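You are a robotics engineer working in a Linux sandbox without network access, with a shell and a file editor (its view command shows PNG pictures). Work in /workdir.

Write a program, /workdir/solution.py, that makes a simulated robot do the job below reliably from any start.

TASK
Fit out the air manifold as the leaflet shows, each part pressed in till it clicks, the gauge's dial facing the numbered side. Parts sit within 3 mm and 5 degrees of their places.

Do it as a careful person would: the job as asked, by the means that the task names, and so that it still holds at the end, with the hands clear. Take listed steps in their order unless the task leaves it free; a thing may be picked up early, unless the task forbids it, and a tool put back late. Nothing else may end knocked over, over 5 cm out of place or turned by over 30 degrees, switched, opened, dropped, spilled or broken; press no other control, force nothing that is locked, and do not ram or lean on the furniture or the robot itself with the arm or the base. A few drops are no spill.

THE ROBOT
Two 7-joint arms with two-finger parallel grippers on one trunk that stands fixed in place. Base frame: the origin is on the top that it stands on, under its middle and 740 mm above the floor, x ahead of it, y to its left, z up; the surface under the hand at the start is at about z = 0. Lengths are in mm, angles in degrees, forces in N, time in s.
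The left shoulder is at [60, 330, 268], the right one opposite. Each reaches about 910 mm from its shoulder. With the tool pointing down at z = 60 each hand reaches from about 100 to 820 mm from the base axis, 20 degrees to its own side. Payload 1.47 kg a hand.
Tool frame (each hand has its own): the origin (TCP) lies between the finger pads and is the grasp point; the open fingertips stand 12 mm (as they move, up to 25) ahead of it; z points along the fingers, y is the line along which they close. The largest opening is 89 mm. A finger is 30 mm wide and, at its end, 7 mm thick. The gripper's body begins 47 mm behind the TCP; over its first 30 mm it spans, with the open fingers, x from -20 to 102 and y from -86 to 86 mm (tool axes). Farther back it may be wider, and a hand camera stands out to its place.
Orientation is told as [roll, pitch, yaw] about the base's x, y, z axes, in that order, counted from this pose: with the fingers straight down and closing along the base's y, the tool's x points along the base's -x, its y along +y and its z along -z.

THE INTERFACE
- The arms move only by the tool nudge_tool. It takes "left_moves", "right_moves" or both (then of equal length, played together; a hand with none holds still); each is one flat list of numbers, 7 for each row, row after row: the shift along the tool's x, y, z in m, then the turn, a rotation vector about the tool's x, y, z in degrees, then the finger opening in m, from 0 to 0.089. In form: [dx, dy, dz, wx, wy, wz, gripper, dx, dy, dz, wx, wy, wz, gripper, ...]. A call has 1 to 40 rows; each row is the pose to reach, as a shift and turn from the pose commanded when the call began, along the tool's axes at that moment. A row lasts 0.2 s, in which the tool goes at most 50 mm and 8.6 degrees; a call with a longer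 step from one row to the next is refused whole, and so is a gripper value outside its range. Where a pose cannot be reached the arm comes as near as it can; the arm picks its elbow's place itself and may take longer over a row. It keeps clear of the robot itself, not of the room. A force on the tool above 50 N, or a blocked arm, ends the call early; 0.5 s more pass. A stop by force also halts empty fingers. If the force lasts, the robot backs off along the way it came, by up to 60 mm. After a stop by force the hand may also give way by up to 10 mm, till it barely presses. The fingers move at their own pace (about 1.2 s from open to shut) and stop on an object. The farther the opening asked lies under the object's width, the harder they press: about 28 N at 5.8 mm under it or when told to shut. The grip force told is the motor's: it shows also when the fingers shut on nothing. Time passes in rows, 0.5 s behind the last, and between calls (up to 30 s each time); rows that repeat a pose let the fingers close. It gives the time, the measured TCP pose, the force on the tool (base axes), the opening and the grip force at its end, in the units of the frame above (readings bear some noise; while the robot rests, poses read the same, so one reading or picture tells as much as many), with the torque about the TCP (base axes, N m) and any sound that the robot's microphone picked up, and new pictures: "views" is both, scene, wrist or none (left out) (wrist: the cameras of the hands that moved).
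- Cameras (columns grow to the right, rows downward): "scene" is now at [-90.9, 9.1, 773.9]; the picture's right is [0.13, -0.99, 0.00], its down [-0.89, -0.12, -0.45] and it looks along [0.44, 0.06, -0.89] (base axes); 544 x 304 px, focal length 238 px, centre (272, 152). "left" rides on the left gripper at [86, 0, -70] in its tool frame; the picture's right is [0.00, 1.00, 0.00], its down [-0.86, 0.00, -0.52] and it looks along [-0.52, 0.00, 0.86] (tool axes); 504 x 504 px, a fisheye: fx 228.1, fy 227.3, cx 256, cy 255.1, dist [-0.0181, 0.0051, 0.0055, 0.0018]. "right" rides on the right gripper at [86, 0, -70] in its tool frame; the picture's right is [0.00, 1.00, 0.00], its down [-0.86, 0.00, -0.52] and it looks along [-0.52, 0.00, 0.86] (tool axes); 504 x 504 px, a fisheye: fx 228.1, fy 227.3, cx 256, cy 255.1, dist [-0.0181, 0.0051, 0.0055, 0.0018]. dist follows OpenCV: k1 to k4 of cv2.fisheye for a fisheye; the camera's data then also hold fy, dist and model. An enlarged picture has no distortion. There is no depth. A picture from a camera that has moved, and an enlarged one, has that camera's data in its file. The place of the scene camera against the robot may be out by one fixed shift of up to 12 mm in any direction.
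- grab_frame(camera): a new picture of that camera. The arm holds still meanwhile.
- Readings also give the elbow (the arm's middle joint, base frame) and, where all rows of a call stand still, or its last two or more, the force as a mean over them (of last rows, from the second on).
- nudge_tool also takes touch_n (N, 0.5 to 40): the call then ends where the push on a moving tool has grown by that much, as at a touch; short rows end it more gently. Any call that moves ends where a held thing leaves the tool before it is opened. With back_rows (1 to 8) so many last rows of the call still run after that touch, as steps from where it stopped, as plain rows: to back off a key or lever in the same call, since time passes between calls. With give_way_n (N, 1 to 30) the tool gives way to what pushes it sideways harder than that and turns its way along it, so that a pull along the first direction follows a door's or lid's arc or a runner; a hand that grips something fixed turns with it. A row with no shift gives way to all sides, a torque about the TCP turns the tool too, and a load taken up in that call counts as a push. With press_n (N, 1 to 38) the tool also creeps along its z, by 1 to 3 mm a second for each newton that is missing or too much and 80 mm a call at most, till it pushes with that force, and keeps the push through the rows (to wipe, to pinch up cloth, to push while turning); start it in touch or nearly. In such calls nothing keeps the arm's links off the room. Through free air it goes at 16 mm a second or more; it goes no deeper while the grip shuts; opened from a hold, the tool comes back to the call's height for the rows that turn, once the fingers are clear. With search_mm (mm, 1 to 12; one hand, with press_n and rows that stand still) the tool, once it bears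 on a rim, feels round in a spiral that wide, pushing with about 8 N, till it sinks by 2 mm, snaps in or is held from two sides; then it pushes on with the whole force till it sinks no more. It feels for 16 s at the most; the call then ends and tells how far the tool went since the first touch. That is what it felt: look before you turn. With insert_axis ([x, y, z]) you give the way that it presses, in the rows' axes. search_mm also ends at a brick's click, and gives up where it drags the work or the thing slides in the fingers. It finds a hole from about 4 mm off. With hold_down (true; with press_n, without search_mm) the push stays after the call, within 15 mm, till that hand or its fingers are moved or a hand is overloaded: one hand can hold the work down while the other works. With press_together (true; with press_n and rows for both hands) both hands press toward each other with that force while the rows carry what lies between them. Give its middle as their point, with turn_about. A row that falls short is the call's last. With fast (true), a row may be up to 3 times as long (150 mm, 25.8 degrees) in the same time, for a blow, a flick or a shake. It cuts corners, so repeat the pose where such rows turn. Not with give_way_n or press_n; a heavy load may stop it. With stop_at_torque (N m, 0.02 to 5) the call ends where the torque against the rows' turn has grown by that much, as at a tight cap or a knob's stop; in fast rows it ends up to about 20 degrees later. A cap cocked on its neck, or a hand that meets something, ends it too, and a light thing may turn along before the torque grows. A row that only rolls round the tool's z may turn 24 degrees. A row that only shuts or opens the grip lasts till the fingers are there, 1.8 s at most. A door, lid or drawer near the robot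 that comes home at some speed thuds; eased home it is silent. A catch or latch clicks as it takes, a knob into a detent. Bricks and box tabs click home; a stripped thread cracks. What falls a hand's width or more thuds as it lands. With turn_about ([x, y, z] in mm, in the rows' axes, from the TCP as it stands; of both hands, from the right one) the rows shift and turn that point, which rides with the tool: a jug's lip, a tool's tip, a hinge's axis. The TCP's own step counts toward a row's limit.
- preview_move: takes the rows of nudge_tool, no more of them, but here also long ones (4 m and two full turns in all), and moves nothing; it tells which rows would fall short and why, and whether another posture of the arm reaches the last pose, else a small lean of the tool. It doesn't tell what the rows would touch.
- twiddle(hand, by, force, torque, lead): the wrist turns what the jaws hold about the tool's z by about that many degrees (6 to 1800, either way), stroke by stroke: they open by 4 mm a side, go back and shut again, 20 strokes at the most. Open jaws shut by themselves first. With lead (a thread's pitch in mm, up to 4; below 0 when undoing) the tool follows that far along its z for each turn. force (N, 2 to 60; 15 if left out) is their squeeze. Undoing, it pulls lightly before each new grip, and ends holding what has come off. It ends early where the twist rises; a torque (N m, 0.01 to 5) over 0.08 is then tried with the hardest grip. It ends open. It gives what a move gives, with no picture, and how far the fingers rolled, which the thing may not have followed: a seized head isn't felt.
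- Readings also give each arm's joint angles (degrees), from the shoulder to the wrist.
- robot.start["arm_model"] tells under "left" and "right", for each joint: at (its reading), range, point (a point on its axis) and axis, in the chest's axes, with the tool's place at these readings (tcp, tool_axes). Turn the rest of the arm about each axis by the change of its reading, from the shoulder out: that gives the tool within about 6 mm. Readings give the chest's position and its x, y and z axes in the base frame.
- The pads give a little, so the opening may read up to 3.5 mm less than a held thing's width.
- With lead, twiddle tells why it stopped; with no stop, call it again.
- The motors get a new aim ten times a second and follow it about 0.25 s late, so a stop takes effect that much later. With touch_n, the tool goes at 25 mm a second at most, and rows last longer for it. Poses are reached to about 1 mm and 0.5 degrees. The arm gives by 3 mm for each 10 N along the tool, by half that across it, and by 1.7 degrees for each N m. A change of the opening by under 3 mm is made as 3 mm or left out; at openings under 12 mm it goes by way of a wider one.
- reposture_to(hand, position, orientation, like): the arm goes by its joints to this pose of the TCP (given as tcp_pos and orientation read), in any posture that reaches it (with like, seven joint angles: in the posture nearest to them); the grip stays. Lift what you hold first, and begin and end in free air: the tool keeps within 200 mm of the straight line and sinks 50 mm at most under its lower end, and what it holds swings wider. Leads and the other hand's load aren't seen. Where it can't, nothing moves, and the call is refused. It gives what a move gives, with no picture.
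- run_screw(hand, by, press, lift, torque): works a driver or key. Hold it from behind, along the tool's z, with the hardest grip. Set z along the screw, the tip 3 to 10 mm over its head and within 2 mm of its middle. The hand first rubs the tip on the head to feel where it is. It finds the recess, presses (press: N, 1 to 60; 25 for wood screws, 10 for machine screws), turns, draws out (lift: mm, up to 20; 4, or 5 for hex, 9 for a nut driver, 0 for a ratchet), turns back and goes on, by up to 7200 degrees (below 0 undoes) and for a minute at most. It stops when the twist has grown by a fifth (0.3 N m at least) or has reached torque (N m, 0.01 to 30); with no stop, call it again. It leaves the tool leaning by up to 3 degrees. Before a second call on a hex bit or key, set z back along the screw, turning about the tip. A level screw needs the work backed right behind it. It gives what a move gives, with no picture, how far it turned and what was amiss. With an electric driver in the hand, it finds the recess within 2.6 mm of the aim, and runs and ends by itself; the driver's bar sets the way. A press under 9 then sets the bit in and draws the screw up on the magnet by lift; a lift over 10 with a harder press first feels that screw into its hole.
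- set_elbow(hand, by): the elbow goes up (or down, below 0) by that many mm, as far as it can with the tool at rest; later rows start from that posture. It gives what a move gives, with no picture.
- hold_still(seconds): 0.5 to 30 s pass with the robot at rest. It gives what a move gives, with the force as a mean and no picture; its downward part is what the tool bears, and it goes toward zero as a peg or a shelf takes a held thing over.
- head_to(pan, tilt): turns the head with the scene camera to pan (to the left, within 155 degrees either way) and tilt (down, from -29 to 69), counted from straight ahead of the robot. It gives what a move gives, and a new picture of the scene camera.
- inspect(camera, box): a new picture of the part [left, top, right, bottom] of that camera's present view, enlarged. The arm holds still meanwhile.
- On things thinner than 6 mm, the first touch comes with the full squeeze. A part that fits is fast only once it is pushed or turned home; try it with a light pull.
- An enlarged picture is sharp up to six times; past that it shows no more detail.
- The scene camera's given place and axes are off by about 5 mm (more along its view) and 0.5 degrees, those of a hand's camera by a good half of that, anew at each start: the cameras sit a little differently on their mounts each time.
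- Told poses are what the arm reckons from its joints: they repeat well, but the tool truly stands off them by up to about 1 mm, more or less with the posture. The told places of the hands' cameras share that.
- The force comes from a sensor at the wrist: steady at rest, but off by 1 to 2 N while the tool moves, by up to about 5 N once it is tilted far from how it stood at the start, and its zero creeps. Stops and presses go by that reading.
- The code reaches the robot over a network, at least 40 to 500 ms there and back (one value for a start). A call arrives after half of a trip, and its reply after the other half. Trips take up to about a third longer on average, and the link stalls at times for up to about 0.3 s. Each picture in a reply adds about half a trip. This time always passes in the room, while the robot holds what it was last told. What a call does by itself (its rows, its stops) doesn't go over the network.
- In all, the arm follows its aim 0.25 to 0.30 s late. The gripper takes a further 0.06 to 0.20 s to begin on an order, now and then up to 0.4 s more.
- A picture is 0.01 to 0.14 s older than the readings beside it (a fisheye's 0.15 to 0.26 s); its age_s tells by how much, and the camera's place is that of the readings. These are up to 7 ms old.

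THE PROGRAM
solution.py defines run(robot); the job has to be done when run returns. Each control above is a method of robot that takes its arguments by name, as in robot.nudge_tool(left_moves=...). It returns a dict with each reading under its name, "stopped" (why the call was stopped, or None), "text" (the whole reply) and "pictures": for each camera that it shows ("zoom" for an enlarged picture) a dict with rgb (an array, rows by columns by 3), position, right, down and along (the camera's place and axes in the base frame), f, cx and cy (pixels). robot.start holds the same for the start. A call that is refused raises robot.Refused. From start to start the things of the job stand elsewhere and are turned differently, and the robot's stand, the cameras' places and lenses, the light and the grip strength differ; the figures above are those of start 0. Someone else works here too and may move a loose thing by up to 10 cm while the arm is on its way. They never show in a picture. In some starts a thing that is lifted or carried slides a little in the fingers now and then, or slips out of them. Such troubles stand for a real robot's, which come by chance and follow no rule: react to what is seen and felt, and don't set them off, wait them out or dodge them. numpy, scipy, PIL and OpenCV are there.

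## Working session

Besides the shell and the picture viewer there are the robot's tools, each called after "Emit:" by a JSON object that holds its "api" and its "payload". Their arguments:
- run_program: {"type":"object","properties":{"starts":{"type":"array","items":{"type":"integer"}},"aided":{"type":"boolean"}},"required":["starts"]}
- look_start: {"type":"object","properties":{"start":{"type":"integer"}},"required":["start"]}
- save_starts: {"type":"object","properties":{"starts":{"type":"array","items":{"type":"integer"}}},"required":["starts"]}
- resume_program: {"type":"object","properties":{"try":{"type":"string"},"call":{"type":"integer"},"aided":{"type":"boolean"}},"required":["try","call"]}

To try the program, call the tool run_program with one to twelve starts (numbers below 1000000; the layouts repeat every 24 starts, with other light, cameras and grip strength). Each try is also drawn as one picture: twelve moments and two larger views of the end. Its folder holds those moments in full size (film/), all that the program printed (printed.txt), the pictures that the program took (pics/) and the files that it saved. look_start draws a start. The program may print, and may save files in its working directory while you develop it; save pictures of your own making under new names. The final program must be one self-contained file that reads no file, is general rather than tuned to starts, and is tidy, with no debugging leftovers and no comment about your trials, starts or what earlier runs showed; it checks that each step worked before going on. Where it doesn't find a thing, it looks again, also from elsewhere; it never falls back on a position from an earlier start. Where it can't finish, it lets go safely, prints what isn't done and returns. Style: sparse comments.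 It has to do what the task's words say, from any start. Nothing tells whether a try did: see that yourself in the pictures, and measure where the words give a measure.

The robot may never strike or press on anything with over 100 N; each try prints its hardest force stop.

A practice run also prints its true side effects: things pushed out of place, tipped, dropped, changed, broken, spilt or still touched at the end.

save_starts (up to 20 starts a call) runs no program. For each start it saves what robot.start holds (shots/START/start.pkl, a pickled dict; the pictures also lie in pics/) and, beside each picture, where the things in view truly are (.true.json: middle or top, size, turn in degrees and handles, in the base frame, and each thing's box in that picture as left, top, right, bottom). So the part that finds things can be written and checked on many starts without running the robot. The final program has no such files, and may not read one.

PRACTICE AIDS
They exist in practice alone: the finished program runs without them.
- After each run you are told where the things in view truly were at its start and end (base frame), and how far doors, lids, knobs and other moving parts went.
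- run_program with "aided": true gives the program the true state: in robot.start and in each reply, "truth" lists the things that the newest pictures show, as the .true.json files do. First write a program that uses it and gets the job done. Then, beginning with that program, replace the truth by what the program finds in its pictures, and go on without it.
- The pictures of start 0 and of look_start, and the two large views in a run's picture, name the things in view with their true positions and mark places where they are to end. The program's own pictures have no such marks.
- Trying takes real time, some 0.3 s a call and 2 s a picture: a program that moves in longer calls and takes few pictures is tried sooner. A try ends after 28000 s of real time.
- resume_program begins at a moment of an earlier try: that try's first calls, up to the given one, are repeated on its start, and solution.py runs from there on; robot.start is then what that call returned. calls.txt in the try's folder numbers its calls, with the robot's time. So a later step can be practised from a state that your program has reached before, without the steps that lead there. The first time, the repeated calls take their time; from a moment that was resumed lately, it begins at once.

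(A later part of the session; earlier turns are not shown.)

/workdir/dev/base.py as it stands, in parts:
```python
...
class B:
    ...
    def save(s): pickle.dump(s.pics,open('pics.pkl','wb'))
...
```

```bash
cd /workdir; cmp solution.py /tmp/final_052.py && cmp solution.py runs/053_start75/solution.py && echo unchanged; grep -nE "DEV|log\(|open\(|truth|pickle|imwrite" solution.py; python3 - <<'E'
import glob
from PIL import Image, ImageDraw
S=200
W=Image.new('RGB',(9*S,6*S))
for r,(d,lo) in enumerate((('053_start79',540),('053_start70',570))):
    num=lambda f:int(f.split('/')[-1].split('_')[0])
    fs=[f for f in sorted(glob.glob(f'runs/{d}/pics/*.png')) if num(f)>lo][:27]
    for i,f in enumerate(fs):
        im=Image.open(f).convert('RGB'); im.thumbnail((S,S)); ImageDraw.Draw(im).text((3,3),f'{d[-2:]} {num(f)}',fill=(0,255,0)); W.paste(im,((i%9)*S,(3*r+i//9)*S))
W.save('/tmp/b.png')
E
```

```text
unchanged
563:        self.shade = blur(np.log(self.rgb.astype(np.float32) + 12), 0.7)
```

View /tmp/b.png

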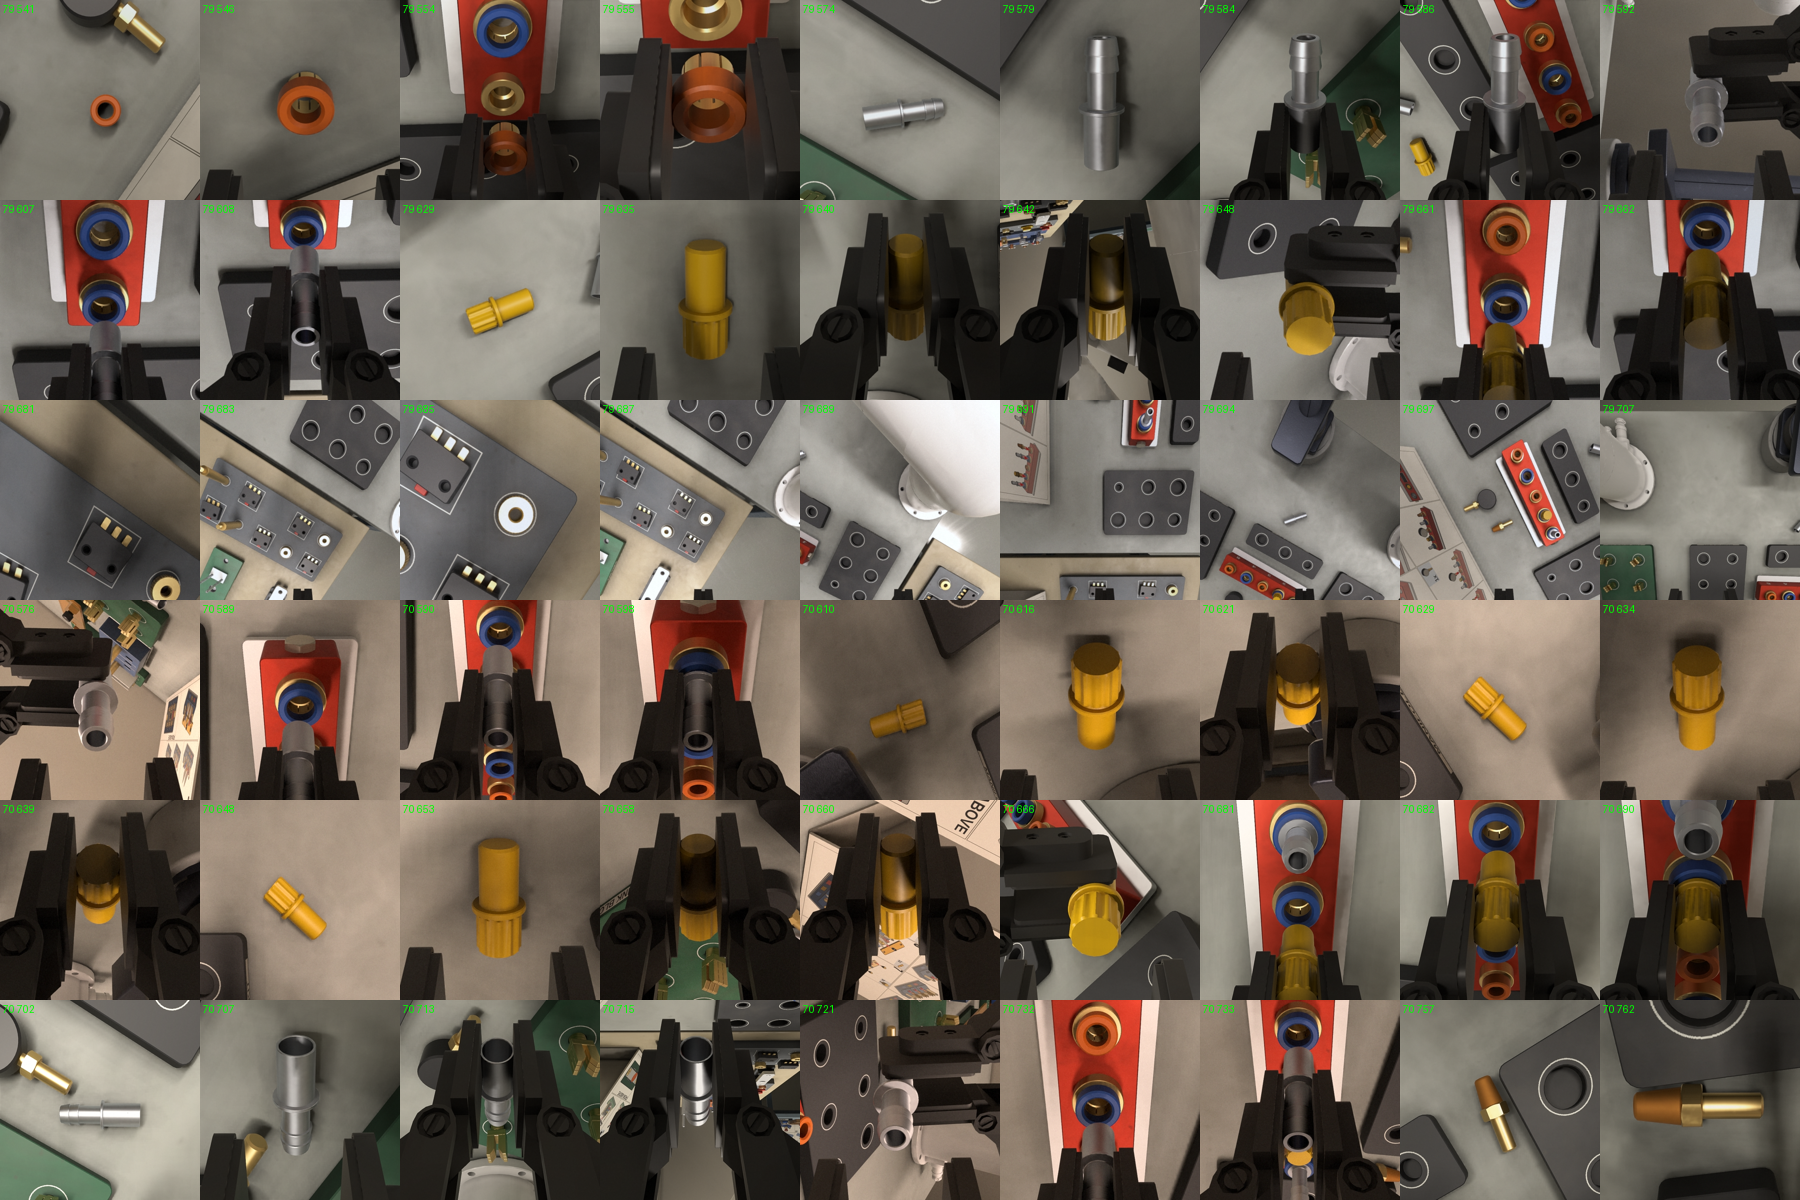

